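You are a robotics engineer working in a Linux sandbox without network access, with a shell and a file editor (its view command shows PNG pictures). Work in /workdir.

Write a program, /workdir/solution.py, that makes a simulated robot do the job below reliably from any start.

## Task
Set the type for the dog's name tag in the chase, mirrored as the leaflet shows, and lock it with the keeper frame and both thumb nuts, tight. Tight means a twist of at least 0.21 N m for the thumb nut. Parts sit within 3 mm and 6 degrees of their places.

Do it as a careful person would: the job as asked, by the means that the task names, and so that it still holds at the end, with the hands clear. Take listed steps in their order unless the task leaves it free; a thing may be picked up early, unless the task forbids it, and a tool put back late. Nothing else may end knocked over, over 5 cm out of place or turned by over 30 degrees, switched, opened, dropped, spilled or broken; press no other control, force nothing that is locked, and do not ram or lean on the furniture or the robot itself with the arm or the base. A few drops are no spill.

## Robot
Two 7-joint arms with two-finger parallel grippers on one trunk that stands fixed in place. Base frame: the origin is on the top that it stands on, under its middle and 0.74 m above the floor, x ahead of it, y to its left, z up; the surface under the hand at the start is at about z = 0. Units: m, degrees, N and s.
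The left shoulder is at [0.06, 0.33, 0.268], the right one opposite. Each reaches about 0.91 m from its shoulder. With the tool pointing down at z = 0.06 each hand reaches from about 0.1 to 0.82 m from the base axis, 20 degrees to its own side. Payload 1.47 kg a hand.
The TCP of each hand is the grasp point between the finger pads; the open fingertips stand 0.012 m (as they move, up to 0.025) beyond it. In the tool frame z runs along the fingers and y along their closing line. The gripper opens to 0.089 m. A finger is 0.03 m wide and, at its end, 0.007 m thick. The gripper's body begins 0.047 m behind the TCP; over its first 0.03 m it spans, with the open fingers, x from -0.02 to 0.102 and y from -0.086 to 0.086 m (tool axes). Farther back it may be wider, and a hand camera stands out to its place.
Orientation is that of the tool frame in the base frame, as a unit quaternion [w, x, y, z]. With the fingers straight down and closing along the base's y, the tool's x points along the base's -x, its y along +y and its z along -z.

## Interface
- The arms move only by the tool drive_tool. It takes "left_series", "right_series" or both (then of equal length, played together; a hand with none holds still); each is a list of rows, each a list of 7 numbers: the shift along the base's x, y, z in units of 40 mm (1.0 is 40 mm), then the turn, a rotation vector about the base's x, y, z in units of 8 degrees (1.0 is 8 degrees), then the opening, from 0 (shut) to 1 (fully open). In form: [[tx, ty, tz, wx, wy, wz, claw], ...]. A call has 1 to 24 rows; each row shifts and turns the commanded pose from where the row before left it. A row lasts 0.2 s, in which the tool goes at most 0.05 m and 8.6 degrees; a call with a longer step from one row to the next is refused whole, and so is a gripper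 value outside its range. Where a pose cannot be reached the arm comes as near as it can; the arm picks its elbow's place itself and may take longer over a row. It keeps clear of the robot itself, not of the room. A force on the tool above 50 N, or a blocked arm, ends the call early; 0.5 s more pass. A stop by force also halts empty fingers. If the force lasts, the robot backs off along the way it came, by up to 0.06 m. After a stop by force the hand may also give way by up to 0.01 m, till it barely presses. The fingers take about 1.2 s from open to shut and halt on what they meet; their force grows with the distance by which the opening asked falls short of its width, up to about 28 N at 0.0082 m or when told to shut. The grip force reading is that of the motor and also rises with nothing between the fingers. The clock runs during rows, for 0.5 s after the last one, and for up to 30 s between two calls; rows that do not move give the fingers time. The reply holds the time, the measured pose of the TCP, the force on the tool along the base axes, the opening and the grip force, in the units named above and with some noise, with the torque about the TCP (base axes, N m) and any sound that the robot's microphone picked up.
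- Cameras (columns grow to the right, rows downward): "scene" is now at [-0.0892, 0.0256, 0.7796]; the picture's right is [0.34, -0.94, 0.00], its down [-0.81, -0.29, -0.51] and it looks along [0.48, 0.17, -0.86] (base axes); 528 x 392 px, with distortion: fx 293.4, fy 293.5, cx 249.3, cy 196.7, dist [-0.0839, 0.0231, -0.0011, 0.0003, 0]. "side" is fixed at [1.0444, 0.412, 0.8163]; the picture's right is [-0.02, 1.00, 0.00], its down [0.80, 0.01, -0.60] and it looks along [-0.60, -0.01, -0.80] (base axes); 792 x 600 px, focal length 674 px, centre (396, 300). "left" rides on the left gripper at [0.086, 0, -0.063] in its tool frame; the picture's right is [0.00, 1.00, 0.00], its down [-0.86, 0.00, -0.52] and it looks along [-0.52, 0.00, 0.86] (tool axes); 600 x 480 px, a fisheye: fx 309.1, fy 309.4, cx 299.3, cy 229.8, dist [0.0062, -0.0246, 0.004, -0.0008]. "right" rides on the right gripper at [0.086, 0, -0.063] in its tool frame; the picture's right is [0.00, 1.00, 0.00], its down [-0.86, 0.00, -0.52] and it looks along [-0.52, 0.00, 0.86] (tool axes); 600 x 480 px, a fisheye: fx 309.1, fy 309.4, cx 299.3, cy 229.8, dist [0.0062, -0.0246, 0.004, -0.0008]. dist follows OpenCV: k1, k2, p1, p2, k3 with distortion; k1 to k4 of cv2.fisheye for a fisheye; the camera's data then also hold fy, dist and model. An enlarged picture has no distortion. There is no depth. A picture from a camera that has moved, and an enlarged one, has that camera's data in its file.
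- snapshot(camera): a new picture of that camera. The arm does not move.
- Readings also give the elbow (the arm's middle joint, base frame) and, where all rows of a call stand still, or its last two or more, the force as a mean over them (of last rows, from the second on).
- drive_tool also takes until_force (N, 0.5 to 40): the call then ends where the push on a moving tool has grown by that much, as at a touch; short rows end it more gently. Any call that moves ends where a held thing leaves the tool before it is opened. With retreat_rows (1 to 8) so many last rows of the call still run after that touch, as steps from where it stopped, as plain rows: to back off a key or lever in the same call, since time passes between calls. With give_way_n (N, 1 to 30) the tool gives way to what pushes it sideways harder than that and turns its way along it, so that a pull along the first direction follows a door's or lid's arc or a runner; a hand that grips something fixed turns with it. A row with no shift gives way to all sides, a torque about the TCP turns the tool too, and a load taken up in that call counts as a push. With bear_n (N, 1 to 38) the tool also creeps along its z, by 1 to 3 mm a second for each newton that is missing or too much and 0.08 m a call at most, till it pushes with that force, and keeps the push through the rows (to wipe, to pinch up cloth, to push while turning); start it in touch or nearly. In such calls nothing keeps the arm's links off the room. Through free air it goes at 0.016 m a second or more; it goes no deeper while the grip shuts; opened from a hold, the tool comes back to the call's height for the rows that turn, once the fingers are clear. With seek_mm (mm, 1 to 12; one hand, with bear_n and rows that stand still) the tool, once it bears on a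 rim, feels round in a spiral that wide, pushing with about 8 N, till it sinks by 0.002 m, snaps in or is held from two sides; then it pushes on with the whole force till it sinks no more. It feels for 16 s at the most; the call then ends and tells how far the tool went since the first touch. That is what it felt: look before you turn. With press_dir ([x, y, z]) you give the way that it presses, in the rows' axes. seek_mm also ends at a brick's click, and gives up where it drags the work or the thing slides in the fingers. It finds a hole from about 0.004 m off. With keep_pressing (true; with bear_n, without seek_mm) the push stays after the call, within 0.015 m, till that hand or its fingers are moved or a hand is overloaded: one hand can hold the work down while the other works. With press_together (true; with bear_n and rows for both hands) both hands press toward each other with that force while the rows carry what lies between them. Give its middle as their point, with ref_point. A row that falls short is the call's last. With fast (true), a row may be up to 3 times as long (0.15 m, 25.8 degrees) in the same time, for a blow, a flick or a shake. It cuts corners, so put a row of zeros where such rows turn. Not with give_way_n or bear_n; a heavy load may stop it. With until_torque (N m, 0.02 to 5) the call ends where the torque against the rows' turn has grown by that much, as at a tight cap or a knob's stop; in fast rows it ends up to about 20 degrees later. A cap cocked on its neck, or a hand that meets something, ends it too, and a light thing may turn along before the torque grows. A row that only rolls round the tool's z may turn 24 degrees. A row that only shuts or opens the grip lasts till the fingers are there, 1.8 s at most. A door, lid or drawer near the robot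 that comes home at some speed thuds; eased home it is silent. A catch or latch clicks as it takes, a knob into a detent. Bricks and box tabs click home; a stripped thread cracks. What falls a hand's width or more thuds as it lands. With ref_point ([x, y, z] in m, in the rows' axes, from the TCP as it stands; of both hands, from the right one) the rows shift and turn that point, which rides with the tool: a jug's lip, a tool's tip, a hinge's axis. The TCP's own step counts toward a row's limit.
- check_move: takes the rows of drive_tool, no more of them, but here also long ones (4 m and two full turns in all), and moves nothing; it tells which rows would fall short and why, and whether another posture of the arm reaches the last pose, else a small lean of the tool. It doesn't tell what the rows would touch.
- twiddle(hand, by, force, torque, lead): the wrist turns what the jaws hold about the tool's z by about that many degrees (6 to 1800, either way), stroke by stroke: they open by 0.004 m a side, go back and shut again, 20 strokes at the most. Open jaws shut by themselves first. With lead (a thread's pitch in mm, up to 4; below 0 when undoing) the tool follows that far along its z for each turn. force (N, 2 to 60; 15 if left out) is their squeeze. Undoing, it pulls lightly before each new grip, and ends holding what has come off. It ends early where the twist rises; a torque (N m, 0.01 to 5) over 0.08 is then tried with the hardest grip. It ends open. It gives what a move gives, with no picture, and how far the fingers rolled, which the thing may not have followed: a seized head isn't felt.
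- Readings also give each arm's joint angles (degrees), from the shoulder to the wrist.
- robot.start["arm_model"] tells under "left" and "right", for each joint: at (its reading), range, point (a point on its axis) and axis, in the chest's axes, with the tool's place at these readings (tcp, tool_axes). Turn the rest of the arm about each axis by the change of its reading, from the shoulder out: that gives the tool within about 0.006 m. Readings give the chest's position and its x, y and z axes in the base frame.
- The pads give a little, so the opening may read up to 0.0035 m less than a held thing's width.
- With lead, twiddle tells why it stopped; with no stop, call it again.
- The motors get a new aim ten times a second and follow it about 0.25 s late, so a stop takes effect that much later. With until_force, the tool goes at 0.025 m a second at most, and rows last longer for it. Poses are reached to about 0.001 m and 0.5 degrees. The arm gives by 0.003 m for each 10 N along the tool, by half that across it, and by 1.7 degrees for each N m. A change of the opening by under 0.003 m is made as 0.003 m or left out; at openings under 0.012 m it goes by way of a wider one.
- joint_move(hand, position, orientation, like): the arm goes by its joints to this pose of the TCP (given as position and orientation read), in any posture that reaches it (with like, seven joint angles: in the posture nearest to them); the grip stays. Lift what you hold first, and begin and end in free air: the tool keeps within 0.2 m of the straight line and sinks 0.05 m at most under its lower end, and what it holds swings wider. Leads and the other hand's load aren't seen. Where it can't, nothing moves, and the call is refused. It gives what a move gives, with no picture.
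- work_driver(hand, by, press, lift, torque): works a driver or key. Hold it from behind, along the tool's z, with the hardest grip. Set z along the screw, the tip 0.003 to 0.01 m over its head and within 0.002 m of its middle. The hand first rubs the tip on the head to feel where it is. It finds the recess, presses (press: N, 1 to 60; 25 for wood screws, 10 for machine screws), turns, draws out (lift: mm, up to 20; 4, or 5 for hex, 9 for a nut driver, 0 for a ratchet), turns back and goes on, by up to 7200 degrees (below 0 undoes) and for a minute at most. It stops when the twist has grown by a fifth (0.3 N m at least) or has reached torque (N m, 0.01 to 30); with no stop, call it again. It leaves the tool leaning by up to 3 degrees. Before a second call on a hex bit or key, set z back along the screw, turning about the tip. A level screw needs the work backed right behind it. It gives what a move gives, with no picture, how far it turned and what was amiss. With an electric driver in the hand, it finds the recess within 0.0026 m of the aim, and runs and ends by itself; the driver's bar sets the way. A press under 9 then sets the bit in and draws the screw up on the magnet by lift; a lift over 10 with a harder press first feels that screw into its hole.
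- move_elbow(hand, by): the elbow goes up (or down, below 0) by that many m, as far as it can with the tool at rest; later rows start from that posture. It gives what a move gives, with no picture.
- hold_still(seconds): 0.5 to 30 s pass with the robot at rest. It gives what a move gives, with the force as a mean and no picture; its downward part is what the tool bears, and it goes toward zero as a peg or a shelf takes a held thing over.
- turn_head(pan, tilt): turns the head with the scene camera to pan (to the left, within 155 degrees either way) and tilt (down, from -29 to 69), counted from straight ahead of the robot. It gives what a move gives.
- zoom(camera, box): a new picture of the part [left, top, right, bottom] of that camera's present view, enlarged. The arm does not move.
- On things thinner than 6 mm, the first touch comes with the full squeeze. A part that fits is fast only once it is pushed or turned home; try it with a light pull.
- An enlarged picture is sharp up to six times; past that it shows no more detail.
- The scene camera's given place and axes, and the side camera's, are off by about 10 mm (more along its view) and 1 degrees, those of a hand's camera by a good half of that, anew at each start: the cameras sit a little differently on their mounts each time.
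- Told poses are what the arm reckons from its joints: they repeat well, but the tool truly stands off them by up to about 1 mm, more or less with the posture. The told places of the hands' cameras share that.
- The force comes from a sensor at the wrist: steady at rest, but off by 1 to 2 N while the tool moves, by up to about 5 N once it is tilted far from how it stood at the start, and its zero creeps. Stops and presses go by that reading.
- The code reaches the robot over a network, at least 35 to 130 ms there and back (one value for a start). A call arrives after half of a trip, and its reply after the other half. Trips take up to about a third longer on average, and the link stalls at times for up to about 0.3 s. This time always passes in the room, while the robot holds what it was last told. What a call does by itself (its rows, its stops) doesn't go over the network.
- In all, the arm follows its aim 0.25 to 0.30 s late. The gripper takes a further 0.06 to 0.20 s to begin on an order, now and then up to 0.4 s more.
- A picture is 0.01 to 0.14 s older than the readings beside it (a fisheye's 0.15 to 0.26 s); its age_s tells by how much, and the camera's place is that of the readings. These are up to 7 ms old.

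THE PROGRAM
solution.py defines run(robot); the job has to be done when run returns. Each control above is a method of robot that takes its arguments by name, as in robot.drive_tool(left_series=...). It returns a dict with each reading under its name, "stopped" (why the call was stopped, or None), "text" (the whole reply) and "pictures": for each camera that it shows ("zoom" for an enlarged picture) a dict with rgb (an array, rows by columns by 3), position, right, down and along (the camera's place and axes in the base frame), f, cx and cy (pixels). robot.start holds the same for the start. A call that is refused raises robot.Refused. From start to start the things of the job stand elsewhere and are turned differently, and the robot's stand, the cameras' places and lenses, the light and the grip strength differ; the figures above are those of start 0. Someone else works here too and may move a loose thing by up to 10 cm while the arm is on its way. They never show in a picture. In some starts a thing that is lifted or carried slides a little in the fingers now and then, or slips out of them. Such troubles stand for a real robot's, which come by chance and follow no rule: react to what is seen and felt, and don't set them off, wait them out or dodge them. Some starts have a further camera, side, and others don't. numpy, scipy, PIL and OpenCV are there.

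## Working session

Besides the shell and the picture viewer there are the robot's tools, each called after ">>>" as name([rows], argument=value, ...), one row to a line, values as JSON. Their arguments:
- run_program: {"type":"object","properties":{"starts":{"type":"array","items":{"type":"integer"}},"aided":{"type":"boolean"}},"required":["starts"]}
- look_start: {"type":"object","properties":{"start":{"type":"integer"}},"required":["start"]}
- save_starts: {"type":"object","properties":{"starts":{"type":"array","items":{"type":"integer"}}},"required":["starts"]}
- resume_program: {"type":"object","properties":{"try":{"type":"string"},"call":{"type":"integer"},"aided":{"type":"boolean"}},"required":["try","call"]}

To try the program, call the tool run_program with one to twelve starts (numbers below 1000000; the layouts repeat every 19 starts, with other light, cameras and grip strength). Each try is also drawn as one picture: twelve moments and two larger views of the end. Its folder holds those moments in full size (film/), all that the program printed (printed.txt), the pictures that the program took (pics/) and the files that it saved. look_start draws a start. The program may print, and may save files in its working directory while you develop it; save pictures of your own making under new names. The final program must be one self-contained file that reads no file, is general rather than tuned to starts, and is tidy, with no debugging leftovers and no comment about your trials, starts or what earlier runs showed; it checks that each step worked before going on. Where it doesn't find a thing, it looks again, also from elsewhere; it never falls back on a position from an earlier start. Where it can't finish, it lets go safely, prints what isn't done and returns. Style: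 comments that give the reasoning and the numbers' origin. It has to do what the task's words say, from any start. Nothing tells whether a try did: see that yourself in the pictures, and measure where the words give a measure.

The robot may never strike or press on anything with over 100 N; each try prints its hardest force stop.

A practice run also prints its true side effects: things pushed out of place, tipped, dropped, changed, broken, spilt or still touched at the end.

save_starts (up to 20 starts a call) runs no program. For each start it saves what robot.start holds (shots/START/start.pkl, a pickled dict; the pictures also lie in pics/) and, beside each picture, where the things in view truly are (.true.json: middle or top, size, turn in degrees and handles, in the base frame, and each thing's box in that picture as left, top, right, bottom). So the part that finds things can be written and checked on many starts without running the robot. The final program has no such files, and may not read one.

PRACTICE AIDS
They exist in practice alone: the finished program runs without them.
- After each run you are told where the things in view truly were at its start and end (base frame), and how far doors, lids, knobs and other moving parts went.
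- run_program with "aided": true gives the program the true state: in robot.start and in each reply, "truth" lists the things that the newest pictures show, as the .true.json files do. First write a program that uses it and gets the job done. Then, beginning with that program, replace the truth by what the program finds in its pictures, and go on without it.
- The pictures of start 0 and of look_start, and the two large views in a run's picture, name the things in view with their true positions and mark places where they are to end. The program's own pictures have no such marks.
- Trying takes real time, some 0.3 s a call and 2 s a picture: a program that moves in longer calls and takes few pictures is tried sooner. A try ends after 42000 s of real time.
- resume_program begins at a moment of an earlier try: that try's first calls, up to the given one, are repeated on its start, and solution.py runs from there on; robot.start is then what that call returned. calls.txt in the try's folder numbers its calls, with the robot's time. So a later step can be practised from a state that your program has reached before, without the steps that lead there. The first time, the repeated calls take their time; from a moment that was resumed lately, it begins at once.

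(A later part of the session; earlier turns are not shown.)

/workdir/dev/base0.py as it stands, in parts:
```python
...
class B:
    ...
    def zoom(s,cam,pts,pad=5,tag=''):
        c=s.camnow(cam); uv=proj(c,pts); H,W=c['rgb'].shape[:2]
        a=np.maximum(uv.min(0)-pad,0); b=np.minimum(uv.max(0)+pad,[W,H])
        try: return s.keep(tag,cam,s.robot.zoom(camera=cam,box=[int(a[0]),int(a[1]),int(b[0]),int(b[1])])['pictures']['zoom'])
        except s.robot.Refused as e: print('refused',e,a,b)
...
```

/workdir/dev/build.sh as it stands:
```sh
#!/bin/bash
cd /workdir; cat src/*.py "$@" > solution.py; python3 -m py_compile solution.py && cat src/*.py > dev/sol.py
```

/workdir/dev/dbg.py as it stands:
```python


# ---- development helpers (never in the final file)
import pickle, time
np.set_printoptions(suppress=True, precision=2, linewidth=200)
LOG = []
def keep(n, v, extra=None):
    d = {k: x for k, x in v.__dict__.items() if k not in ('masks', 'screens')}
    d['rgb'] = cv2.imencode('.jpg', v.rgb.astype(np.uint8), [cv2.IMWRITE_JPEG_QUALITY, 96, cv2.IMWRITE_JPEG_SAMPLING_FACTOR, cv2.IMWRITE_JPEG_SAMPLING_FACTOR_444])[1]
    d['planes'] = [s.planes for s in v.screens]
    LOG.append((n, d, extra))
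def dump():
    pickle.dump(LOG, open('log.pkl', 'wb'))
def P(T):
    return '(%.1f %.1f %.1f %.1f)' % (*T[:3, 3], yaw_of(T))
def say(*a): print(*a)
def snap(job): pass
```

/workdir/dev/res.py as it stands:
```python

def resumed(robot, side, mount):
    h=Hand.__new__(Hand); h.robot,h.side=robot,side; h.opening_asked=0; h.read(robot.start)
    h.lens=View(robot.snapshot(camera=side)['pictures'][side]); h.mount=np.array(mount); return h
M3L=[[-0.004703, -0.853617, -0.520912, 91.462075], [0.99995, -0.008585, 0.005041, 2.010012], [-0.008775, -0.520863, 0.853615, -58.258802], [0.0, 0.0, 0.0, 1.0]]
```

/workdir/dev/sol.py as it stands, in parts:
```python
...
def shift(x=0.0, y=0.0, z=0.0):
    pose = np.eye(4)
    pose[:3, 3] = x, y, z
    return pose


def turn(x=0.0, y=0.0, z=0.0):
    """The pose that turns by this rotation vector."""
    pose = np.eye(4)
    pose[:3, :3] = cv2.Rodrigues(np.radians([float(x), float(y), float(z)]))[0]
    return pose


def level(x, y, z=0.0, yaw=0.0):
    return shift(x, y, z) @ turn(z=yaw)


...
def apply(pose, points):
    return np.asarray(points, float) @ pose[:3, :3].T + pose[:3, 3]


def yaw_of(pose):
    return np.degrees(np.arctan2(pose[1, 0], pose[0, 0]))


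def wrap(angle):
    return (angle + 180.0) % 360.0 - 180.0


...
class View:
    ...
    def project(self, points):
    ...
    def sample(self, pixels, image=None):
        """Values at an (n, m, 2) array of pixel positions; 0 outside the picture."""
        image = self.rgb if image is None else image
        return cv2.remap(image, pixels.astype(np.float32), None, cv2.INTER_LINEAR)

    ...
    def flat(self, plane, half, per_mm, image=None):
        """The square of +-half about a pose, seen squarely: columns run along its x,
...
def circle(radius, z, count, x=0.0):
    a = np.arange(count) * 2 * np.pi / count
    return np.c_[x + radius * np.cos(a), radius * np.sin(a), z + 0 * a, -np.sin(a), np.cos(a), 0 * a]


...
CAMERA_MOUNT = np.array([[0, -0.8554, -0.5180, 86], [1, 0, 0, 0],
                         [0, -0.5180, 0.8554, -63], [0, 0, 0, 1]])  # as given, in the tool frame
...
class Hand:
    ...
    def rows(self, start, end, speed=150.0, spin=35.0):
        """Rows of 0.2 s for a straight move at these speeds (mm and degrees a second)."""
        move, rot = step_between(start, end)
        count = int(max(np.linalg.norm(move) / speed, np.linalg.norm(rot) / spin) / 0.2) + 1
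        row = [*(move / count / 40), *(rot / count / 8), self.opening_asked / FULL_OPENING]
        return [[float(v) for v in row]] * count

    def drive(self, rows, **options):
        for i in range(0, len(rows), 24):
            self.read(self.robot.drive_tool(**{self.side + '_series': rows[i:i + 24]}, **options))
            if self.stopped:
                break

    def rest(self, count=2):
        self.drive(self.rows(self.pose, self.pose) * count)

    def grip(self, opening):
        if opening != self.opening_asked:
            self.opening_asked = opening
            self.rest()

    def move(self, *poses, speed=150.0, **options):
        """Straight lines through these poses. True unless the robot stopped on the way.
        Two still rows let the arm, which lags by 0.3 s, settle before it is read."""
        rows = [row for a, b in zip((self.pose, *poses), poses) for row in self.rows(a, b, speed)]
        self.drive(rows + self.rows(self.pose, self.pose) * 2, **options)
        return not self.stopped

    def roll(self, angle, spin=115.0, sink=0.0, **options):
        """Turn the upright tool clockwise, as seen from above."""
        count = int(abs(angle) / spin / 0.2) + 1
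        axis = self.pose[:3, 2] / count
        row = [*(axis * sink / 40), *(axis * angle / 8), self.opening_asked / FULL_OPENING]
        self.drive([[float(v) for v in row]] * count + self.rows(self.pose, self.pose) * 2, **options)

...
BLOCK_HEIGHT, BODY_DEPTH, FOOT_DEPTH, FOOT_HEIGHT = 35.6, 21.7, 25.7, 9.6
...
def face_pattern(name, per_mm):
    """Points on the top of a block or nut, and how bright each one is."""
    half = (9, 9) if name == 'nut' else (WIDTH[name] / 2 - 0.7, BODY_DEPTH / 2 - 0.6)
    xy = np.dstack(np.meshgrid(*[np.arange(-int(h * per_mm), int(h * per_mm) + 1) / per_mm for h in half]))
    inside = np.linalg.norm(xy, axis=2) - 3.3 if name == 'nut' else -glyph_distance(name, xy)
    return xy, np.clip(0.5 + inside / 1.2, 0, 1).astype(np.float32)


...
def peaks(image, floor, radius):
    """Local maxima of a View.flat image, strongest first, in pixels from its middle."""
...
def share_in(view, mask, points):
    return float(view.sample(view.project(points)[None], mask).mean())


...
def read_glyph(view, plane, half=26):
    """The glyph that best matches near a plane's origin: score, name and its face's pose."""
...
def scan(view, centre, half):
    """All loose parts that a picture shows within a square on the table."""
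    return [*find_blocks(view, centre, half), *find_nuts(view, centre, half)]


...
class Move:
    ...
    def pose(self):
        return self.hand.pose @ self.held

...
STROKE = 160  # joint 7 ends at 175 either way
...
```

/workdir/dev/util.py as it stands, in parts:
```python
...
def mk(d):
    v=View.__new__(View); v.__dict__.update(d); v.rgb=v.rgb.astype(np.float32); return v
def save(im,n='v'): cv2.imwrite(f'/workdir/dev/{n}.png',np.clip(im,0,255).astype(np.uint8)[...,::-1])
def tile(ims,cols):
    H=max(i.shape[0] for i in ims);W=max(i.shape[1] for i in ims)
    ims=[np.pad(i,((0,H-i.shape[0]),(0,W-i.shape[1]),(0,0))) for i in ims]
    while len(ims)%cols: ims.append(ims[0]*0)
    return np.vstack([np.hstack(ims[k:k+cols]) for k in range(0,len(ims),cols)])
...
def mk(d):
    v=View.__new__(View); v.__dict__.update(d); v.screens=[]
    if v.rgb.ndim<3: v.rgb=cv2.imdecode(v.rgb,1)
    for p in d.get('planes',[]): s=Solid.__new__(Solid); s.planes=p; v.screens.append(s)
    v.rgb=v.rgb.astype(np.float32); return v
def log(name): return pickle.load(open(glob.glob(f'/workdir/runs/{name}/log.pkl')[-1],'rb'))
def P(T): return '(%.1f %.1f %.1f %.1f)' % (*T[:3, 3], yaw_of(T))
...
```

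>>> resume_program(try="022_start30", call=418, aided=true)

```text
start 30: the program crashed; ended at 507 s after 7 calls; force stops 0; side effects: none; picture: runs/026_start30/film.png
truly, at the start (base frame, m): paw block middle [0.23, 0.081, 0.018], turned -102.0 degrees; letter m block middle [0.204, -0.036, 0.018], turned -130.0 degrees; letter a block middle [0.173, 0.14, 0.018], turned -110.0 degrees; letter p block middle [0.339, -0.043, 0.018], turned -152.0 degrees; letter l block middle [0.111, 0.028, 0.018], turned 174.0 degrees; letter e block middle [0.115, -0.11, 0.018], turned 55.0 degrees; bone block middle [0.258, -0.023, 0.018], turned -66.0 degrees; keeper frame middle [0.608, -0.329, 0.016], turned -42.0 degrees; thumb nut middle [0.555, -0.439, 0.007], turned 5.0 degrees; thumb nut middle [0.398, -0.158, 0.007], turned -80.0 degrees; leaflet middle [0.508, 0.028, 0.133], turned -40.0 degrees; frame rest middle [0.608, -0.329, 0.006], turned -42.0 degrees; letter t block middle [0.17, 0.081, 0.018], turned -43.0 degrees; leather name tag middle [0.249, 0.235, 0.002], turned -39.0 degrees
truly, at the end (base frame, m): paw block middle [0.359, -0.243, 0.03], turned -45.0 degrees; letter m block middle [0.343, -0.227, 0.03], turned -45.0 degrees; letter a block middle [0.329, -0.213, 0.03], turned -45.0 degrees; letter p block middle [0.316, -0.2, 0.03], turned -45.0 degrees; letter l block middle [0.305, -0.189, 0.03], turned -45.0 degrees; letter e block middle [0.295, -0.179, 0.03], turned -45.0 degrees; bone block middle [0.281, -0.164, 0.03], turned -45.0 degrees; keeper frame middle [0.32, -0.203, 0.026], turned 135.0 degrees; thumb nut middle [0.555, -0.439, 0.007], turned 5.0 degrees; thumb nut middle [0.249, -0.133,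 0.037], turned -52.0 degrees; letter t block middle [0.17, 0.081, 0.018], turned -43.0 degrees; leaflet middle [0.508, 0.028, 0.133], turned -40.0 degrees; leather name tag middle [0.249, 0.235, 0.002], turned -39.0 degrees; frame rest middle [0.608, -0.329, 0.006], turned -42.0 degrees
Traceback (most recent call last):
  File "solution.py", line 1700, in run
    a=h.pose; t=robot.snapshot(camera='right')['time_s']
                ~~~~~~~~~~~~~~~~~~~~~~~~~~~~~~^^^^^^^^^^
KeyError: 'time_s'
```

```bash
cd /workdir; sed -i "s/t=robot.snapshot(camera='right')\['time_s'\]/t=robot.hold_still(seconds=0.5)['time_s']/" dev/r6.py; dev/build.sh dev/dbg.py dev/res.py dev/r6.py
```

```text
(no output)
```

>>> resume_program(try="022_start30", call=418, aided=true)

```text
start 30: the program ran to its end; ended at 1136 s after 208 calls; force stops 0; side effects: none; picture: runs/027_start30/film.png
truly, at the start (base frame, m): paw block middle [0.23, 0.081, 0.018], turned -102.0 degrees; letter m block middle [0.204, -0.036, 0.018], turned -130.0 degrees; letter a block middle [0.173, 0.14, 0.018], turned -110.0 degrees; letter p block middle [0.339, -0.043, 0.018], turned -152.0 degrees; letter l block middle [0.111, 0.028, 0.018], turned 174.0 degrees; letter e block middle [0.115, -0.11, 0.018], turned 55.0 degrees; bone block middle [0.258, -0.023, 0.018], turned -66.0 degrees; keeper frame middle [0.608, -0.329, 0.016], turned -42.0 degrees; thumb nut middle [0.555, -0.439, 0.007], turned 5.0 degrees; thumb nut middle [0.398, -0.158, 0.007], turned -80.0 degrees; leaflet middle [0.508, 0.028, 0.133], turned -40.0 degrees; frame rest middle [0.608, -0.329, 0.006], turned -42.0 degrees; letter t block middle [0.17, 0.081, 0.018], turned -43.0 degrees; leather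 name tag middle [0.249, 0.235, 0.002], turned -39.0 degrees
truly, at the end (base frame, m): paw block middle [0.359, -0.243, 0.03], turned -45.0 degrees; letter m block middle [0.343, -0.227, 0.03], turned -45.0 degrees; letter a block middle [0.329, -0.213, 0.03], turned -45.0 degrees; letter p block middle [0.316, -0.2, 0.03], turned -45.0 degrees; letter l block middle [0.305, -0.189, 0.03], turned -45.0 degrees; letter e block middle [0.295, -0.179, 0.03], turned -45.0 degrees; bone block middle [0.281, -0.164, 0.03], turned -45.0 degrees; keeper frame middle [0.32, -0.203, 0.026], turned 135.0 degrees; thumb nut middle [0.555, -0.439, 0.007], turned 5.0 degrees; thumb nut middle [0.249, -0.133, 0.037], turned -91.0 degrees; letter t block middle [0.17, 0.081, 0.018], turned -43.0 degrees; leaflet middle [0.508, 0.028, 0.133], turned -40.0 degrees; leather name tag middle [0.249, 0.235, 0.002], turned -39.0 degrees; frame rest middle [0.608, -0.329, 0.006], turned -42.0 degrees
(0, 0, 1, 15) -52.0 (-85.0, None, 45.0, 1, 6, 45, -0.2, 42) (-91.0, None, 45.0, 2, 15, 50, -0.2, 42) (-91.0, None, 45.0, 2, 15, 50, 0.4, 42)
(3, 0, 1, 15) -43.0 (-85.0, None, 45.0, 1, 6, 45, 0.0, 42) (-91.0, 'STOP', 15.0, 2, 14, 22, -1.2, 42)
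(0, 0, 1, 60) -70.0 (-91.0, None, 45.0, 2, 16, 48, -0.4, 42) (-91.0, 'STOP', 19.0, 2, 14, 26, -0.1, 42)
(3, 0, 1, 60) -43.0 (-86.0, None, 45.0, 1, 6, 45, -0.2, 41) (-92.0, 'STOP', 15.0, 2, 15, 23, -0.8, 42)
(3, 1, 1, 60) -44.0 (-85.0, None, 45.0, 1, 6, 45, -0.3, 42) (-95.0, None, 45.0, 2, 16, 51, -1.4, 42) (-95.0, None, 45.0, 2, 16, 21, -0.5, 42)
(3, 0, 0, 60) -69.0 (-92.0, 'STOP', 18.0, 2, 14, 24, -0.1, 41)
(0, 1, 0, 60) -48.0 (-85.0, None, 45.0, 1, 6, 45, -0.2, 42) (-91.0, None, 45.0, 1, 7, 45, -0.3, 43) (-91.0, None, 45.0, 2, 16, 49, -0.4, 42)
(4, 0, 1, 30) -47.0 (-86.0, None, 45.0, 1, 6, 45, -0.4, 41) (-91.0, 'STOP', 15.0, 2, 15, 25, -0.3, 42)
```

```bash
cd /workdir
cat > dev/r6.py <<'E'
def run(robot):
    h=resumed(robot,'right',CAMERA_MOUNT); h.kinematics=type('K',(),{'roll_sense':1})
    def nut():
        r=robot.snapshot(camera='right'); t=r['truth']; t=t['things'] if isinstance(t,dict) else t
        t=min([x for x in t if 'nut' in x['name']],key=lambda x:np.hypot(x['centre'][0]*1000-h.pose[0,3],x['centre'][1]*1000-h.pose[1,3]))
        return t['yaw']
    h.opening_asked=33; h.roll(30); home=h.pose.copy()
    def go(d,yaw=0):
        h.opening_asked=33; h.rest(); h.move(home@shift(*d)@turn(z=yaw),speed=20)
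    def undo():
        for k in range(5):
            if -75<nut()<60: return
            go((0,0,2),40); h.grip(0); h.roll(-40,40)
    for d,opt in (((0,0,-3),{}),((0,0,4),{}),((0,0,5.5),{}),((6,0,2),{}),((-6,0,2),{}),((0,2,2),{}),((0,0,2),{'bear_n':8}),((0,0,2),{'give_way_n':2})):
        undo(); go(d); out=[nut()]
        for k in range(3):
            go(d); h.grip(0); f=h.force
            ref={'ref_point':[float(v) for v in (home[:3,3]-h.pose[:3,3])*[1,1,0]/1000]} if d[0] else {}
            try: h.roll(60,30,**opt,**ref)
            except robot.Refused as e: out.append(str(e)[:80]); break
            out.append((nut(),round(float(h.pose[2,3]-home[2,3]),1),h.force.round(1).tolist(),round(h.opening,1),h.stopped and h.stopped[:50]))
        print(d,opt,*out)
E
dev/build.sh dev/dbg.py dev/res.py dev/r6.py
```

```text
(no output)
```

>>> resume_program(try="022_start30", call=418, aided=true)

```text
start 30: the program ran to its end; ended at 962 s after 303 calls; force stops 0; side effects: die nut is still touched; picture: runs/028_start30/film.png
truly, at the start (base frame, m): paw block middle [0.23, 0.081, 0.018], turned -102.0 degrees; letter m block middle [0.204, -0.036, 0.018], turned -130.0 degrees; letter a block middle [0.173, 0.14, 0.018], turned -110.0 degrees; letter p block middle [0.339, -0.043, 0.018], turned -152.0 degrees; letter l block middle [0.111, 0.028, 0.018], turned 174.0 degrees; letter e block middle [0.115, -0.11, 0.018], turned 55.0 degrees; bone block middle [0.258, -0.023, 0.018], turned -66.0 degrees; keeper frame middle [0.608, -0.329, 0.016], turned -42.0 degrees; thumb nut middle [0.555, -0.439, 0.007], turned 5.0 degrees; thumb nut middle [0.398, -0.158, 0.007], turned -80.0 degrees; leaflet middle [0.508, 0.028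, 0.133], turned -40.0 degrees; frame rest middle [0.608, -0.329, 0.006], turned -42.0 degrees; letter t block middle [0.17, 0.081, 0.018], turned -43.0 degrees; leather name tag middle [0.249, 0.235, 0.002], turned -39.0 degrees
truly, at the end (base frame, m): paw block middle [0.359, -0.243, 0.03], turned -45.0 degrees; letter m block middle [0.343, -0.227, 0.03], turned -45.0 degrees; letter a block middle [0.329, -0.213, 0.03], turned -45.0 degrees; letter p block middle [0.316, -0.2, 0.03], turned -45.0 degrees; letter l block middle [0.305, -0.189, 0.03], turned -45.0 degrees; letter e block middle [0.295, -0.179, 0.03], turned -45.0 degrees; bone block middle [0.281, -0.164, 0.03], turned -45.0 degrees; keeper frame middle [0.32, -0.203, 0.026], turned 135.0 degrees; thumb nut middle [0.555, -0.439, 0.007], turned 5.0 degrees; thumb nut middle [0.249, -0.133, 0.037], turned -120.0 degrees; letter t block middle [0.17, 0.081, 0.018], turned -43.0 degrees; leaflet middle [0.508, 0.028, 0.133], turned -40.0 degrees; leather name tag middle [0.249, 0.235, 0.002], turned -39.0 degrees; frame rest middle [0.608, -0.329, 0.006], turned -42.0 degrees
(0, 0, -3) {} -52.0 (-90.0, 2.7, [-0.3, -0.0, 0.3], 27.7, None) (-90.0, 2.5, [-0.4, -0.1, 0.5], 27.7, None) (-90.0, 3.8, [-0.1, -0.2, 0.6], 27.7, None)
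(0, 0, 4) {} -70.0 (-107.0, -4.2, [-1.2, -0.6, 1.6], 27.7, None) (-120.0, -4.5, [-0.2, 0.7, 0.7], 27.7, None) (-120.0, -3.9, [-1.9, -0.3, 0.3], 27.7, None)
(0, 0, 5.5) {} -119.0 (-122.0, -4.2, [-2.0, -1.3, 7.0], 27.7, None) (-123.0, -4.5, [-5.4, 0.9, 8.0], 27.7, None) (-123.0, -4.2, [-6.1, -0.3, 10.4], 27.7, None)
(6, 0, 2) {} -117.0 (-117.0, -3.9, [-2.0, -0.5, 0.0], 28.1, None) (-117.0, -1.6, [-0.3, -0.4, 0.6], 28.1, None) (-117.0, -1.8, [-2.2, -0.7, 0.8], 28.1, None)
(-6, 0, 2) {} -116.0 (-116.0, -1.9, [0.4, 2.7, 0.3], 28.1, None) (-116.0, -2.6, [-2.2, -0.6, 0.7], 28.1, None) (-116.0, -2.7, [-2.9, -0.5, 0.6], 28.1, None)
(0, 2, 2) {} -116.0 (-116.0, -3.9, [-2.3, -1.8, 0.3], 28.1, None) (-116.0, -3.5, [-4.2, -0.8, 0.4], 28.1, None) (-116.0, -1.6, [-4.2, -1.1, 0.5], 28.1, None)
(0, 0, 2) {'bear_n': 8} -115.0 (-117.0, -4.5, [-4.8, 0.7, 7.9], 28.1, None) (-120.0, -4.3, [-3.5, 1.0, 8.8], 27.7, None) (-121.0, -4.3, [-4.0, 0.9, 7.6], 27.7, None)
(0, 0, 2) {'give_way_n': 2} -120.0 (-120.0, -1.4, [-0.8, 1.0, 0.8], 27.7, None) (-120.0, -3.2, [-0.0, 2.1, 0.7], 27.7, None) (-120.0, -2.4, [-1.4, -0.1, 1.0], 27.7, None)
```

```bash
cd /workdir
cat > dev/r6.py <<'E'
def run(robot):
    h=resumed(robot,'right',CAMERA_MOUNT); h.kinematics=type('K',(),{'roll_sense':1})
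    def nut():
        r=robot.snapshot(camera='right'); t=r['truth']; t=t['things'] if isinstance(t,dict) else t
        t=min([x for x in t if 'nut' in x['name']],key=lambda x:np.hypot(x['centre'][0]*1000-h.pose[0,3],x['centre'][1]*1000-h.pose[1,3]))
        return t['yaw']
    def tq(n=4):
        out=[]
        for _ in range(n): h.rest(1); out.append(h.torque[2])
        return np.array(out)
    h.opening_asked=33; h.roll(30); z1=h.pose[2,3]
    h.move(shift(z=-8)@h.pose,speed=5,until_force=2); home=h.pose.copy(); print('touch',h.pose[2,3]-z1,h.force,bool(h.stopped))
    def go(gap,yaw=0):
        h.opening_asked=33; h.rest(); h.move(shift(z=3)@home@turn(z=yaw),speed=20); h.move(shift(z=gap)@home@turn(z=yaw),speed=10)
    def undo():
        for k in range(5):
            if -75<nut()<60: return
            go(0.3,40); h.grip(0); h.roll(-40,40)
    for gap in (2.4,1.8,1.3,0.9,0.5):
        undo(); out=[nut()]
        for k in range(2):
            go(gap); h.grip(0); h.roll(60,30)
            out.append((nut(),round(float(h.pose[2,3]-home[2,3]),1),round(float(h.force[2]),1)))
        print(gap,*out)
    undo(); go(0.5); h.grip(0); y0=yaw_of(h.pose); print(nut())
    h.roll(70,40,until_torque=0.1); print('seat',bool(h.stopped),nut(),h.torque)
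    for i in range(14):
        h.roll(4); t=tq(3); print('%.1f'%wrap(y0-yaw_of(h.pose)),nut(),'%.1f'%h.opening,t,'%.1f %.1f'%(h.pose[2,3]-home[2,3],h.force[2]))
E
dev/build.sh dev/dbg.py dev/res.py dev/r6.py
```

```text
(no output)
```

>>> resume_program(try="022_start30", call=418, aided=true)

```text
start 30: the program ran to its end; ended at 722 s after 187 calls; force stops 0; side effects: die nut is still touched; picture: runs/029_start30/film.png
truly, at the start (base frame, m): paw block middle [0.23, 0.081, 0.018], turned -102.0 degrees; letter m block middle [0.204, -0.036, 0.018], turned -130.0 degrees; letter a block middle [0.173, 0.14, 0.018], turned -110.0 degrees; letter p block middle [0.339, -0.043, 0.018], turned -152.0 degrees; letter l block middle [0.111, 0.028, 0.018], turned 174.0 degrees; letter e block middle [0.115, -0.11, 0.018], turned 55.0 degrees; bone block middle [0.258, -0.023, 0.018], turned -66.0 degrees; keeper frame middle [0.608, -0.329, 0.016], turned -42.0 degrees; thumb nut middle [0.555, -0.439, 0.007], turned 5.0 degrees; thumb nut middle [0.398, -0.158, 0.007], turned -80.0 degrees; leaflet middle [0.508, 0.028, 0.133], turned -40.0 degrees; frame rest middle [0.608, -0.329, 0.006], turned -42.0 degrees; letter t block middle [0.17, 0.081, 0.018], turned -43.0 degrees; leather name tag middle [0.249, 0.235, 0.002], turned -39.0 degrees
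truly, at the end (base frame, m): paw block middle [0.359, -0.243, 0.03], turned -45.0 degrees; letter m block middle [0.343, -0.227, 0.03], turned -45.0 degrees; letter a block middle [0.329, -0.213, 0.03], turned -45.0 degrees; letter p block middle [0.316, -0.2, 0.03], turned -45.0 degrees; letter l block middle [0.305, -0.189, 0.03], turned -45.0 degrees; letter e block middle [0.295, -0.179, 0.03], turned -45.0 degrees; bone block middle [0.281, -0.164, 0.03], turned -45.0 degrees; keeper frame middle [0.32, -0.203, 0.026], turned 135.0 degrees; thumb nut middle [0.555, -0.439, 0.007], turned 5.0 degrees; thumb nut middle [0.249, -0.133, 0.037], turned -94.0 degrees; letter t block middle [0.17, 0.081, 0.018], turned -43.0 degrees; leaflet middle [0.508, 0.028, 0.133], turned -40.0 degrees; leather name tag middle [0.249, 0.235, 0.002], turned -39.0 degrees; frame rest middle [0.608, -0.329, 0.006], turned -42.0 degrees
touch -4.499999999999993 [-0.3 -0.4  1.2] True
2.4 -52.0 (-92.0, 2.5, 0.5) (-92.0, 2.4, 0.8)
1.8 -52.0 (-93.0, 0.8, 0.3) (-93.0, 0.7, 0.4)
1.3 -72.0 (-92.0, 0.3, 0.5) (-92.0, 0.7, 0.5)
0.9 -70.0 (-93.0, 0.2, 0.7) (-93.0, 0.6, 0.7)
0.5 -71.0 (-110.0, 0.3, 0.8) (-110.0, 0.2, 0.2)
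-47.0
seat True -83.0 [-0.01 -0.09 -0.14]
46.4 -87.0 26.9 [-0.02  0.11 -0.01] 0.8 0.4
50.3 -89.0 27.3 [ 0.21  0.1  -0.01] 0.8 0.4
54.2 -92.0 27.3 [0.28 0.13 0.05] 0.9 0.4
58.3 -94.0 27.3 [0.05 0.12 0.24] 0.8 0.5
62.3 -94.0 27.7 [0.12 0.07 0.03] 0.6 0.2
66.3 -94.0 28.1 [0.09 0.13 0.08] 0.6 0.3
70.3 -94.0 28.1 [0.09 0.06 0.  ] 0.6 0.5
74.5 -94.0 27.7 [-0.02  0.08 -0.02] 0.6 0.5
78.5 -94.0 27.7 [ 0.09 -0.06 -0.03] 0.6 0.4
82.2 -94.0 27.3 [ 0.04 -0.05 -0.07] 0.7 0.2
86.2 -94.0 27.3 [0.1  0.1  0.23] 0.7 0.3
90.1 -94.0 27.7 [ 0.11 -0.03  0.14] 0.7 0.5
94.3 -94.0 27.7 [ 0.16 -0.05  0.16] 0.6 0.6
98.3 -94.0 28.1 [ 0.12 -0.07  0.1 ] 0.6 0.3
```

```bash
cd /workdir
cat > dev/r6.py <<'E'
def run(robot):
    h=resumed(robot,'right',CAMERA_MOUNT); h.kinematics=type('K',(),{'roll_sense':1})
    def nut():
        r=robot.snapshot(camera='right'); t=r['truth']; t=t['things'] if isinstance(t,dict) else t
        t=min([x for x in t if 'nut' in x['name']],key=lambda x:np.hypot(x['centre'][0]*1000-h.pose[0,3],x['centre'][1]*1000-h.pose[1,3]))
        return t['yaw']
    def tq(n=4):
        out=[]
        for _ in range(n): h.rest(1); out.append(h.torque[2])
        return np.array(out)
    h.opening_asked=33; h.roll(30); z1=h.pose[2,3]
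    h.move(shift(z=-8)@h.pose,speed=5,until_force=2); home=h.pose.copy()
    def go(gap,yaw=0):
        h.opening_asked=33; h.move(shift(z=4)@h.pose); h.move(shift(z=3)@home@turn(z=yaw),speed=20); h.move(shift(z=gap)@home@turn(z=yaw),speed=10)
    def undo():
        for k in range(5):
            if -75<nut()<60: return
            go(-1,40); h.grip(0); h.roll(-40,40)
    for gap in (-0.5,-1.5):
        undo(); go(gap); h.grip(0); y0=yaw_of(h.pose); print('gap',gap,nut(),h.force)
        h.roll(70,40,until_torque=0.12); print('seat',bool(h.stopped),nut(),h.torque)
        for i in range(15):
            h.roll(5); t=tq(3); print('%.0f'%wrap(y0-yaw_of(h.pose)),nut(),'%.1f'%h.opening,t,'%.1f %.1f'%(h.pose[2,3]-home[2,3],h.force[2]))
    robot.zoom(camera='right',box=[200,200,400,400])
E
dev/build.sh dev/dbg.py dev/res.py dev/r6.py
```

```text
(no output)
```

>>> resume_program(try="022_start30", call=418, aided=true)

```text
start 30: the program ran to its end; ended at 663 s after 182 calls; force stops 0; side effects: die nut is still touched; picture: runs/030_start30/film.png
truly, at the start (base frame, m): paw block middle [0.23, 0.081, 0.018], turned -102.0 degrees; letter m block middle [0.204, -0.036, 0.018], turned -130.0 degrees; letter a block middle [0.173, 0.14, 0.018], turned -110.0 degrees; letter p block middle [0.339, -0.043, 0.018], turned -152.0 degrees; letter l block middle [0.111, 0.028, 0.018], turned 174.0 degrees; letter e block middle [0.115, -0.11, 0.018], turned 55.0 degrees; bone block middle [0.258, -0.023, 0.018], turned -66.0 degrees; keeper frame middle [0.608, -0.329, 0.016], turned -42.0 degrees; thumb nut middle [0.555, -0.439, 0.007], turned 5.0 degrees; thumb nut middle [0.398, -0.158, 0.007], turned -80.0 degrees; leaflet middle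 [0.508, 0.028, 0.133], turned -40.0 degrees; frame rest middle [0.608, -0.329, 0.006], turned -42.0 degrees; letter t block middle [0.17, 0.081, 0.018], turned -43.0 degrees; leather name tag middle [0.249, 0.235, 0.002], turned -39.0 degrees
truly, at the end (base frame, m): paw block middle [0.359, -0.243, 0.03], turned -45.0 degrees; letter m block middle [0.343, -0.227, 0.03], turned -45.0 degrees; letter a block middle [0.329, -0.213, 0.03], turned -45.0 degrees; letter p block middle [0.316, -0.2, 0.03], turned -45.0 degrees; letter l block middle [0.305, -0.189, 0.03], turned -45.0 degrees; letter e block middle [0.295, -0.179, 0.03], turned -45.0 degrees; bone block middle [0.281, -0.164, 0.03], turned -45.0 degrees; keeper frame middle [0.319, -0.204, 0.026], turned 135.0 degrees; thumb nut middle [0.555, -0.439, 0.007], turned 5.0 degrees; thumb nut middle [0.249, -0.133, 0.037], turned -103.0 degrees; letter t block middle [0.17, 0.081, 0.018], turned -43.0 degrees; leaflet middle [0.508, 0.028, 0.133], turned -40.0 degrees; leather name tag middle [0.249, 0.235, 0.002], turned -39.0 degrees; frame rest middle [0.608, -0.329, 0.006], turned -42.0 degrees
gap -0.5 -52.0 [-0.45 -0.54  1.58]
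seat True -83.0 [-0.02 -0.04 -0.1 ]
40 -86.0 27.7 [-0.01 -0.01 -0.02] 0.0 0.0
45 -87.0 27.3 [ 0.02  0.01 -0.03] 0.1 1.4
50 -90.0 27.3 [0.19 0.14 0.11] 0.1 1.1
55 -93.0 26.9 [ 0.23  0.12 -0.07] 0.0 0.6
60 -97.0 27.3 [0.19 0.22 0.14] 0.0 0.4
65 -99.0 27.7 [0.04 0.22 0.02] 0.1 0.9
70 -100.0 27.7 [0.18 0.14 0.16] 0.0 0.7
75 -100.0 28.1 [ 0.07  0.13 -0.07] 0.0 0.9
80 -101.0 28.1 [-0.04 -0.12 -0.07] 0.0 0.8
85 -101.0 27.7 [-0.1  -0.17  0.02] 0.0 0.6
90 -101.0 27.3 [-0.04  0.01  0.02] 0.1 0.9
95 -101.0 27.3 [0.21 0.02 0.17] 0.0 0.9
100 -102.0 27.7 [0.18 0.16 0.13] 0.0 1.0
105 -103.0 27.7 [ 0.1   0.09 -0.02] 0.0 0.7
110 -103.0 28.1 [0.11 0.07 0.11] 0.0 0.7
gap -1.5 -39.0 [-1.83 -1.36  5.88]
seat True -77.0 [ 0.09 -0.1  -0.03]
43 -81.0 26.9 [-0.03  0.01 -0.08] 0.4 0.6
48 -86.0 26.9 [0.08 0.11 0.08] 0.4 0.8
53 -91.0 27.3 [0.04 0.06 0.09] 0.4 0.7
58 -95.0 27.3 [0.06 0.19 0.04] 0.3 0.3
63 -99.0 27.3 [0.21 0.   0.26] 0.3 0.6
68 -101.0 27.7 [ 0.15 -0.01  0.1 ] 0.3 0.3
73 -101.0 27.7 [0.02 0.15 0.02] 0.3 0.5
78 -102.0 28.1 [-0.04  0.05 -0.04] 0.3 0.6
83 -102.0 27.7 [ 0.1   0.03 -0.09] 0.3 0.4
88 -102.0 27.3 [-0.14  0.01  0.01] 0.3 0.6
93 -102.0 26.9 [-0.01  0.12  0.17] 0.3 0.4
98 -102.0 27.7 [0.22 0.08 0.06] 0.3 0.3
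103 -103.0 27.7 [0.16 0.14 0.02] 0.3 0.6
108 -103.0 28.1 [ 0.   -0.05  0.09] 0.3 0.3
113 -103.0 27.7 [-0.07 -0.13 -0.11] 0.3 -0.3
```

```bash
cd /workdir
cat > dev/r6.py <<'E'
def run(robot):
    h=resumed(robot,'right',CAMERA_MOUNT); h.kinematics=type('K',(),{'roll_sense':1})
    def nut(full=False):
        r=robot.snapshot(camera='right'); t=r['truth']; t=t['things'] if isinstance(t,dict) else t
        t=min([x for x in t if 'nut' in x['name']],key=lambda x:np.hypot(x['centre'][0]*1000-h.pose[0,3],x['centre'][1]*1000-h.pose[1,3]))
        return t if full else t['yaw']
    h.opening_asked=33; h.roll(30); home=shift(z=-2)@h.pose
    def go(yaw=0):
        h.opening_asked=33; h.rest(); h.move(shift(z=3)@home@turn(z=yaw),speed=20); h.move(home@turn(z=yaw),speed=10)
    go(); h.grip(0); h.roll(90,30); print(nut(True))
    for yaw in (0,8,15,22):
        out=[]
        for lim in (0.05,0.1,0.2):
            go(yaw); h.grip(0); h.roll(0.4,0.1,until_torque=lim); out.append((lim,bool(h.stopped)))
        print('still',yaw,round(h.opening,1),out)
    for yaw in (0,15):
        out=[]
        for f in (4,8,12,16,22):
            go(yaw); h.grip(0); z=h.pose[2,3]; h.move(shift(z=8)@h.pose,speed=10,until_force=f); out.append((f,bool(h.stopped),round(float(h.pose[2,3]-z),1)))
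        print('pull',round(h.opening,1),out)
    for spin in (5,20,60):
        out=[]
        for lim in (0.2,0.25,0.3,0.35,0.4):
            go(); h.opening_asked=0; still=h.rows(h.pose,h.pose)
            n=int(40/spin/0.2); row=[0,0,0,0,0,-40/n/8,0]; h.drive(still+[row]*min(n,23),until_torque=lim); out.append((lim,bool(h.stopped)))
        print('spin',spin,out,nut())
E
dev/build.sh dev/dbg.py dev/res.py dev/r6.py
```

```text
(no output)
```

>>> resume_program(try="022_start30", call=418, aided=true)

```text
start 30: the program ran to its end; ended at 841 s after 181 calls; force stops 0; side effects: die nut is still touched; picture: runs/031_start30/film.png
truly, at the start (base frame, m): paw block middle [0.23, 0.081, 0.018], turned -102.0 degrees; letter m block middle [0.204, -0.036, 0.018], turned -130.0 degrees; letter a block middle [0.173, 0.14, 0.018], turned -110.0 degrees; letter p block middle [0.339, -0.043, 0.018], turned -152.0 degrees; letter l block middle [0.111, 0.028, 0.018], turned 174.0 degrees; letter e block middle [0.115, -0.11, 0.018], turned 55.0 degrees; bone block middle [0.258, -0.023, 0.018], turned -66.0 degrees; keeper frame middle [0.608, -0.329, 0.016], turned -42.0 degrees; thumb nut middle [0.555, -0.439, 0.007], turned 5.0 degrees; thumb nut middle [0.398, -0.158, 0.007], turned -80.0 degrees; leaflet middle [0.508, 0.028, 0.133], turned -40.0 degrees; frame rest middle [0.608, -0.329, 0.006], turned -42.0 degrees; letter t block middle [0.17, 0.081, 0.018], turned -43.0 degrees; leather name tag middle [0.249, 0.235, 0.002], turned -39.0 degrees
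truly, at the end (base frame, m): paw block middle [0.359, -0.243, 0.03], turned -45.0 degrees; letter m block middle [0.343, -0.227, 0.03], turned -45.0 degrees; letter a block middle [0.329, -0.213, 0.03], turned -45.0 degrees; letter p block middle [0.316, -0.2, 0.03], turned -45.0 degrees; letter l block middle [0.306, -0.189, 0.03], turned -45.0 degrees; letter e block middle [0.295, -0.179, 0.03], turned -45.0 degrees; bone block middle [0.281, -0.165, 0.03], turned -45.0 degrees; keeper frame middle [0.32, -0.203, 0.026], turned 135.0 degrees; thumb nut middle [0.555, -0.439, 0.007], turned 5.0 degrees; thumb nut middle [0.249, -0.133, 0.037], turned -94.0 degrees; letter t block middle [0.17, 0.081, 0.018], turned -43.0 degrees; leaflet middle [0.508, 0.028, 0.133], turned -40.0 degrees; leather name tag middle [0.249, 0.235, 0.002], turned -39.0 degrees; frame rest middle [0.608, -0.329, 0.006], turned -42.0 degrees
{'name': 'thumb nut', 'centre': [0.249, -0.133, 0.037], 'size': [0.028, 0.028, 0.014], 'yaw': -92.0, 'tilt': 0, 'foot_top_z': [0.03, 0.044]}
still 0 27.7 [(0.05, False), (0.1, False), (0.2, False)]
still 8 28.1 [(0.05, False), (0.1, False), (0.2, False)]
still 15 27.7 [(0.05, False), (0.1, False), (0.2, False)]
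still 22 27.3 [(0.05, False), (0.1, False), (0.2, False)]
pull 27.7 [(4, True, 0.0), (8, True, 0.0), (12, True, 0.1), (16, True, 0.1), (22, False, 2.4)]
pull 27.7 [(4, True, 0.0), (8, True, 0.0), (12, True, 0.0), (16, True, 0.4), (22, False, 2.3)]
spin 5 [(0.2, True), (0.25, True), (0.3, False), (0.35, False), (0.4, False)] -93.0
spin 20 [(0.2, True), (0.25, True), (0.3, True), (0.35, False), (0.4, False)] -94.0
spin 60 [(0.2, True), (0.25, True), (0.3, True), (0.35, False), (0.4, False)] -94.0
```

```bash
cd /workdir
cd dev; cat > t.py <<'E'
from util import *
L=log('022_start29'); L2=log('022_start32')
for i in (1,2): print(L[i][0],P(L[i][2]),L[i][2][:3,2])
for i in range(1,5): print(L2[i][0],P(L2[i][2]),L2[i][2][:3,2])
v=mk(L[1][1]); pl=level(111,41,BLOCK_HEIGHT); print(read_glyph(v,pl)[:2],[(p.name,p.score) for p in scan(v,(111,41),140)])
m=v.masks
ims=[v.rgb*1.5,np.dstack([m['brass'],m['table'],m['blue']])*255,mk(L2[1][1]).rgb*1.5,cv2.resize(mk(L2[2][1]).rgb*1.5,(600,480))]
save(tile(ims,2))
E
python3 t.py; head -12 ../runs/022_start32/say.txt | cut -c1-200
```

```text
look_round/line_up (131.8 69.9 103.5 54.0) [-0.25 -0.34 -0.91]
look_round/line_up (134.5 67.3 104.0 53.7) [-0.25 -0.34 -0.91]
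look_round/line_up (194.3 -14.5 100.3 71.9) [ 0. -0. -1.]
look_round/line_up (194.3 -14.5 100.3 71.9) [ 0. -0. -1.]
look_round/line_up (195.3 -14.7 100.1 71.9) [ 0.    0.01 -1.  ]
look_round/line_up (195.3 -14.7 100.1 71.9) [ 0.    0.01 -1.  ]
(0.957475483417511, 'bone') [('M', 0.8738282322883606), ('T', 0.9543175101280212), ('E', 0.8659795522689819)]
[25 30s L1] chase (319.5 -203.4 21.3 -45.0) (498.9 -16.0 0.0 -47.0) [array([3.84, 1.62, 8.1 ]), array([ 0.8 , -2.19,  3.45])]
[109 70s L1] (504.9 -16.0 0.0 -48.0) [('keeper', '(654.9 -289.3 12.0 140.9)', 1.0), ('nut', '(596.7 -476.0 0.0 0.0)', 0.99), ('bone', '(194.2 -14.5 0.0 72.0)', 0.98), ('P', '(299.7 -78.0 0.0 -90.0)', 
[116 87s L3]   TROUBLE the bone is not seen clearly
[120 90s L5] bone left (0, 0.0, 0.0) 21 True
[122 94s L6]   at grasp (195.4 -16.0 0.0 71.0) (195.3 -16.1 -0.1 70.8) 1.0
[125 98s L7]   gripped 22.1 (-0.3 0.1 -0.3 0.1) 1.0
[131 104s L10]   chase (319.5 -204.0 21.0 -45.2)
[133 108s L11]   chase (317.7 -202.9 20.3 -45.2)
[137 112s L13]   in True (-0.0 0.1 1.8 0.2) [ 0.   0.4 -1.8]
[138 114s L13]   slid True (2.4 0.2 1.8 0.2)
[141 116s L14]   set (0.9 0.2 0.0 0.2) 1.0
[146 124s L16] E left (0, 0, -7) 2 False
```

View /workdir/dev/v.png

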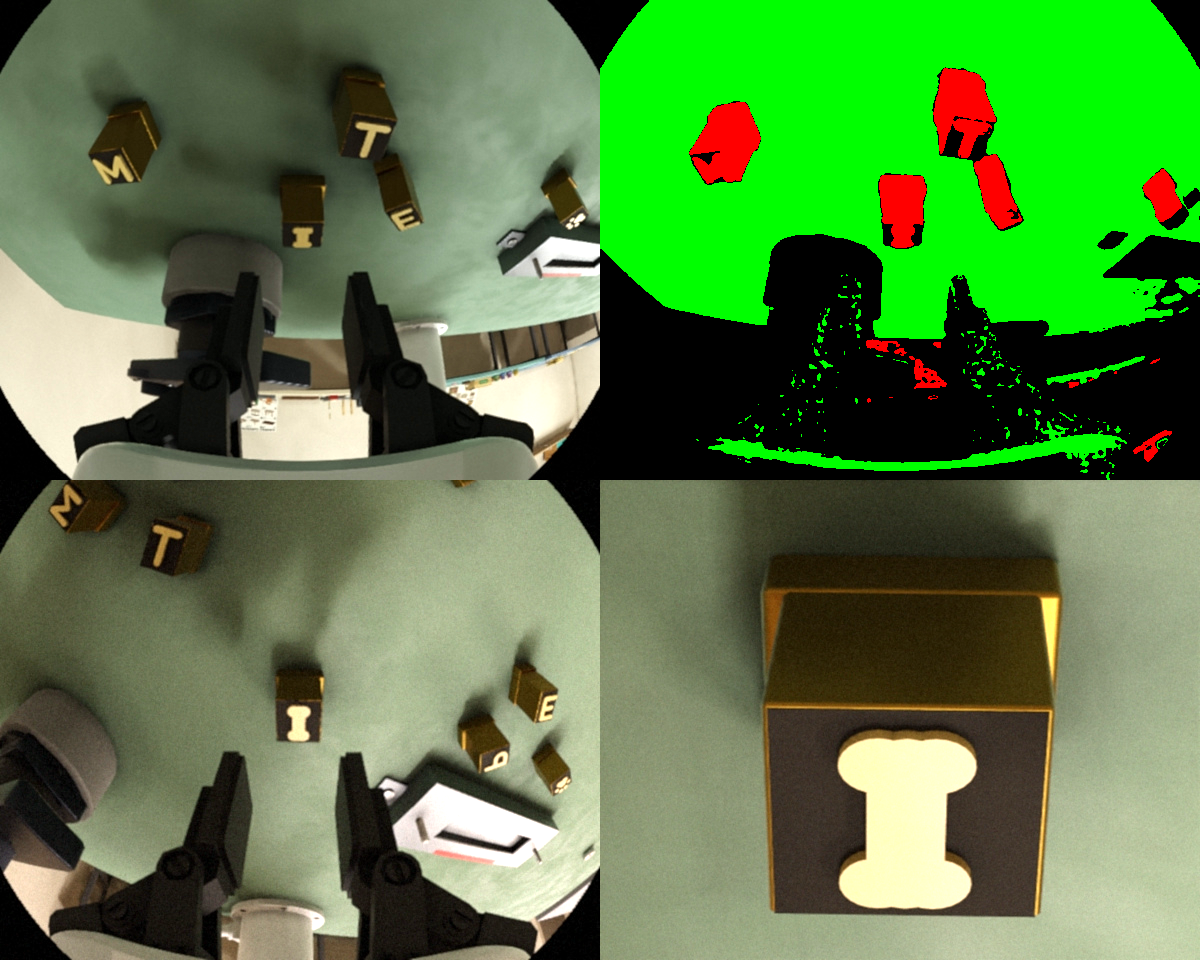

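```bash
cd /workdir/dev; cat > t.py <<'E'
from util import *
L=log('022_start29'); view=mk(L[1][1]); centre=(111,41); half=140
masks, plane = view.masks, level(*centre, BLOCK_HEIGHT)
brass = cv2.GaussianBlur(view.flat(plane @ shift(z=-6), half, 1.0, masks['brass']), (0, 0), 8)
brass[brass < cv2.dilate(brass, np.ones((15, 15)))] = 0
for spot, val in peaks(brass, 0.25, 22):
    near = plane @ shift(*spot); score, name, face = read_glyph(view, near)
    xy, bright = face_pattern(name, 1.0)
    colours = view.sample(view.project(apply(face, np.dstack([xy, 0 * bright]))))
    ground, sign = np.median(colours[bright < 0.1], 0), np.median(colours[bright > 0.9], 0)
    print(P(near),round(val,2),round(share_in(view, masks['brass'], apply(near, circle(42, -10, 24)[:, :3])),2),round(score,2),name,P(face),ground,sign)
E
python3 t.py
```

```text
(88.0 139.0 35.6 0.0) 0.87 0.0 0.87 M (73.5 136.6 35.6 -30.0) [40.83 34.15 17.41] [141.98 125.64  71.73]
(124.0 59.0 35.6 0.0) 0.8 0.27 0.67 L (108.4 44.6 35.6 -6.0) [25.36 22.26 13.5 ] [123.58 105.82  55.02]
(174.0 91.0 35.6 0.0) 0.71 0.08 0.95 T (169.3 80.8 35.6 -42.0) [20.98 18.   13.67] [133.23 117.44  72.22]
(164.0 32.0 35.6 0.0) 0.63 0.13 0.87 E (164.0 24.0 35.6 180.0) [49.76 41.97 20.41] [133.62 120.45  74.49]
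(251.0 -8.0 35.6 0.0) 0.26 0.08 0.61 L (243.1 -22.0 35.6 126.0) [41.71 45.23 34.88] [82.6  94.9  80.29]
```

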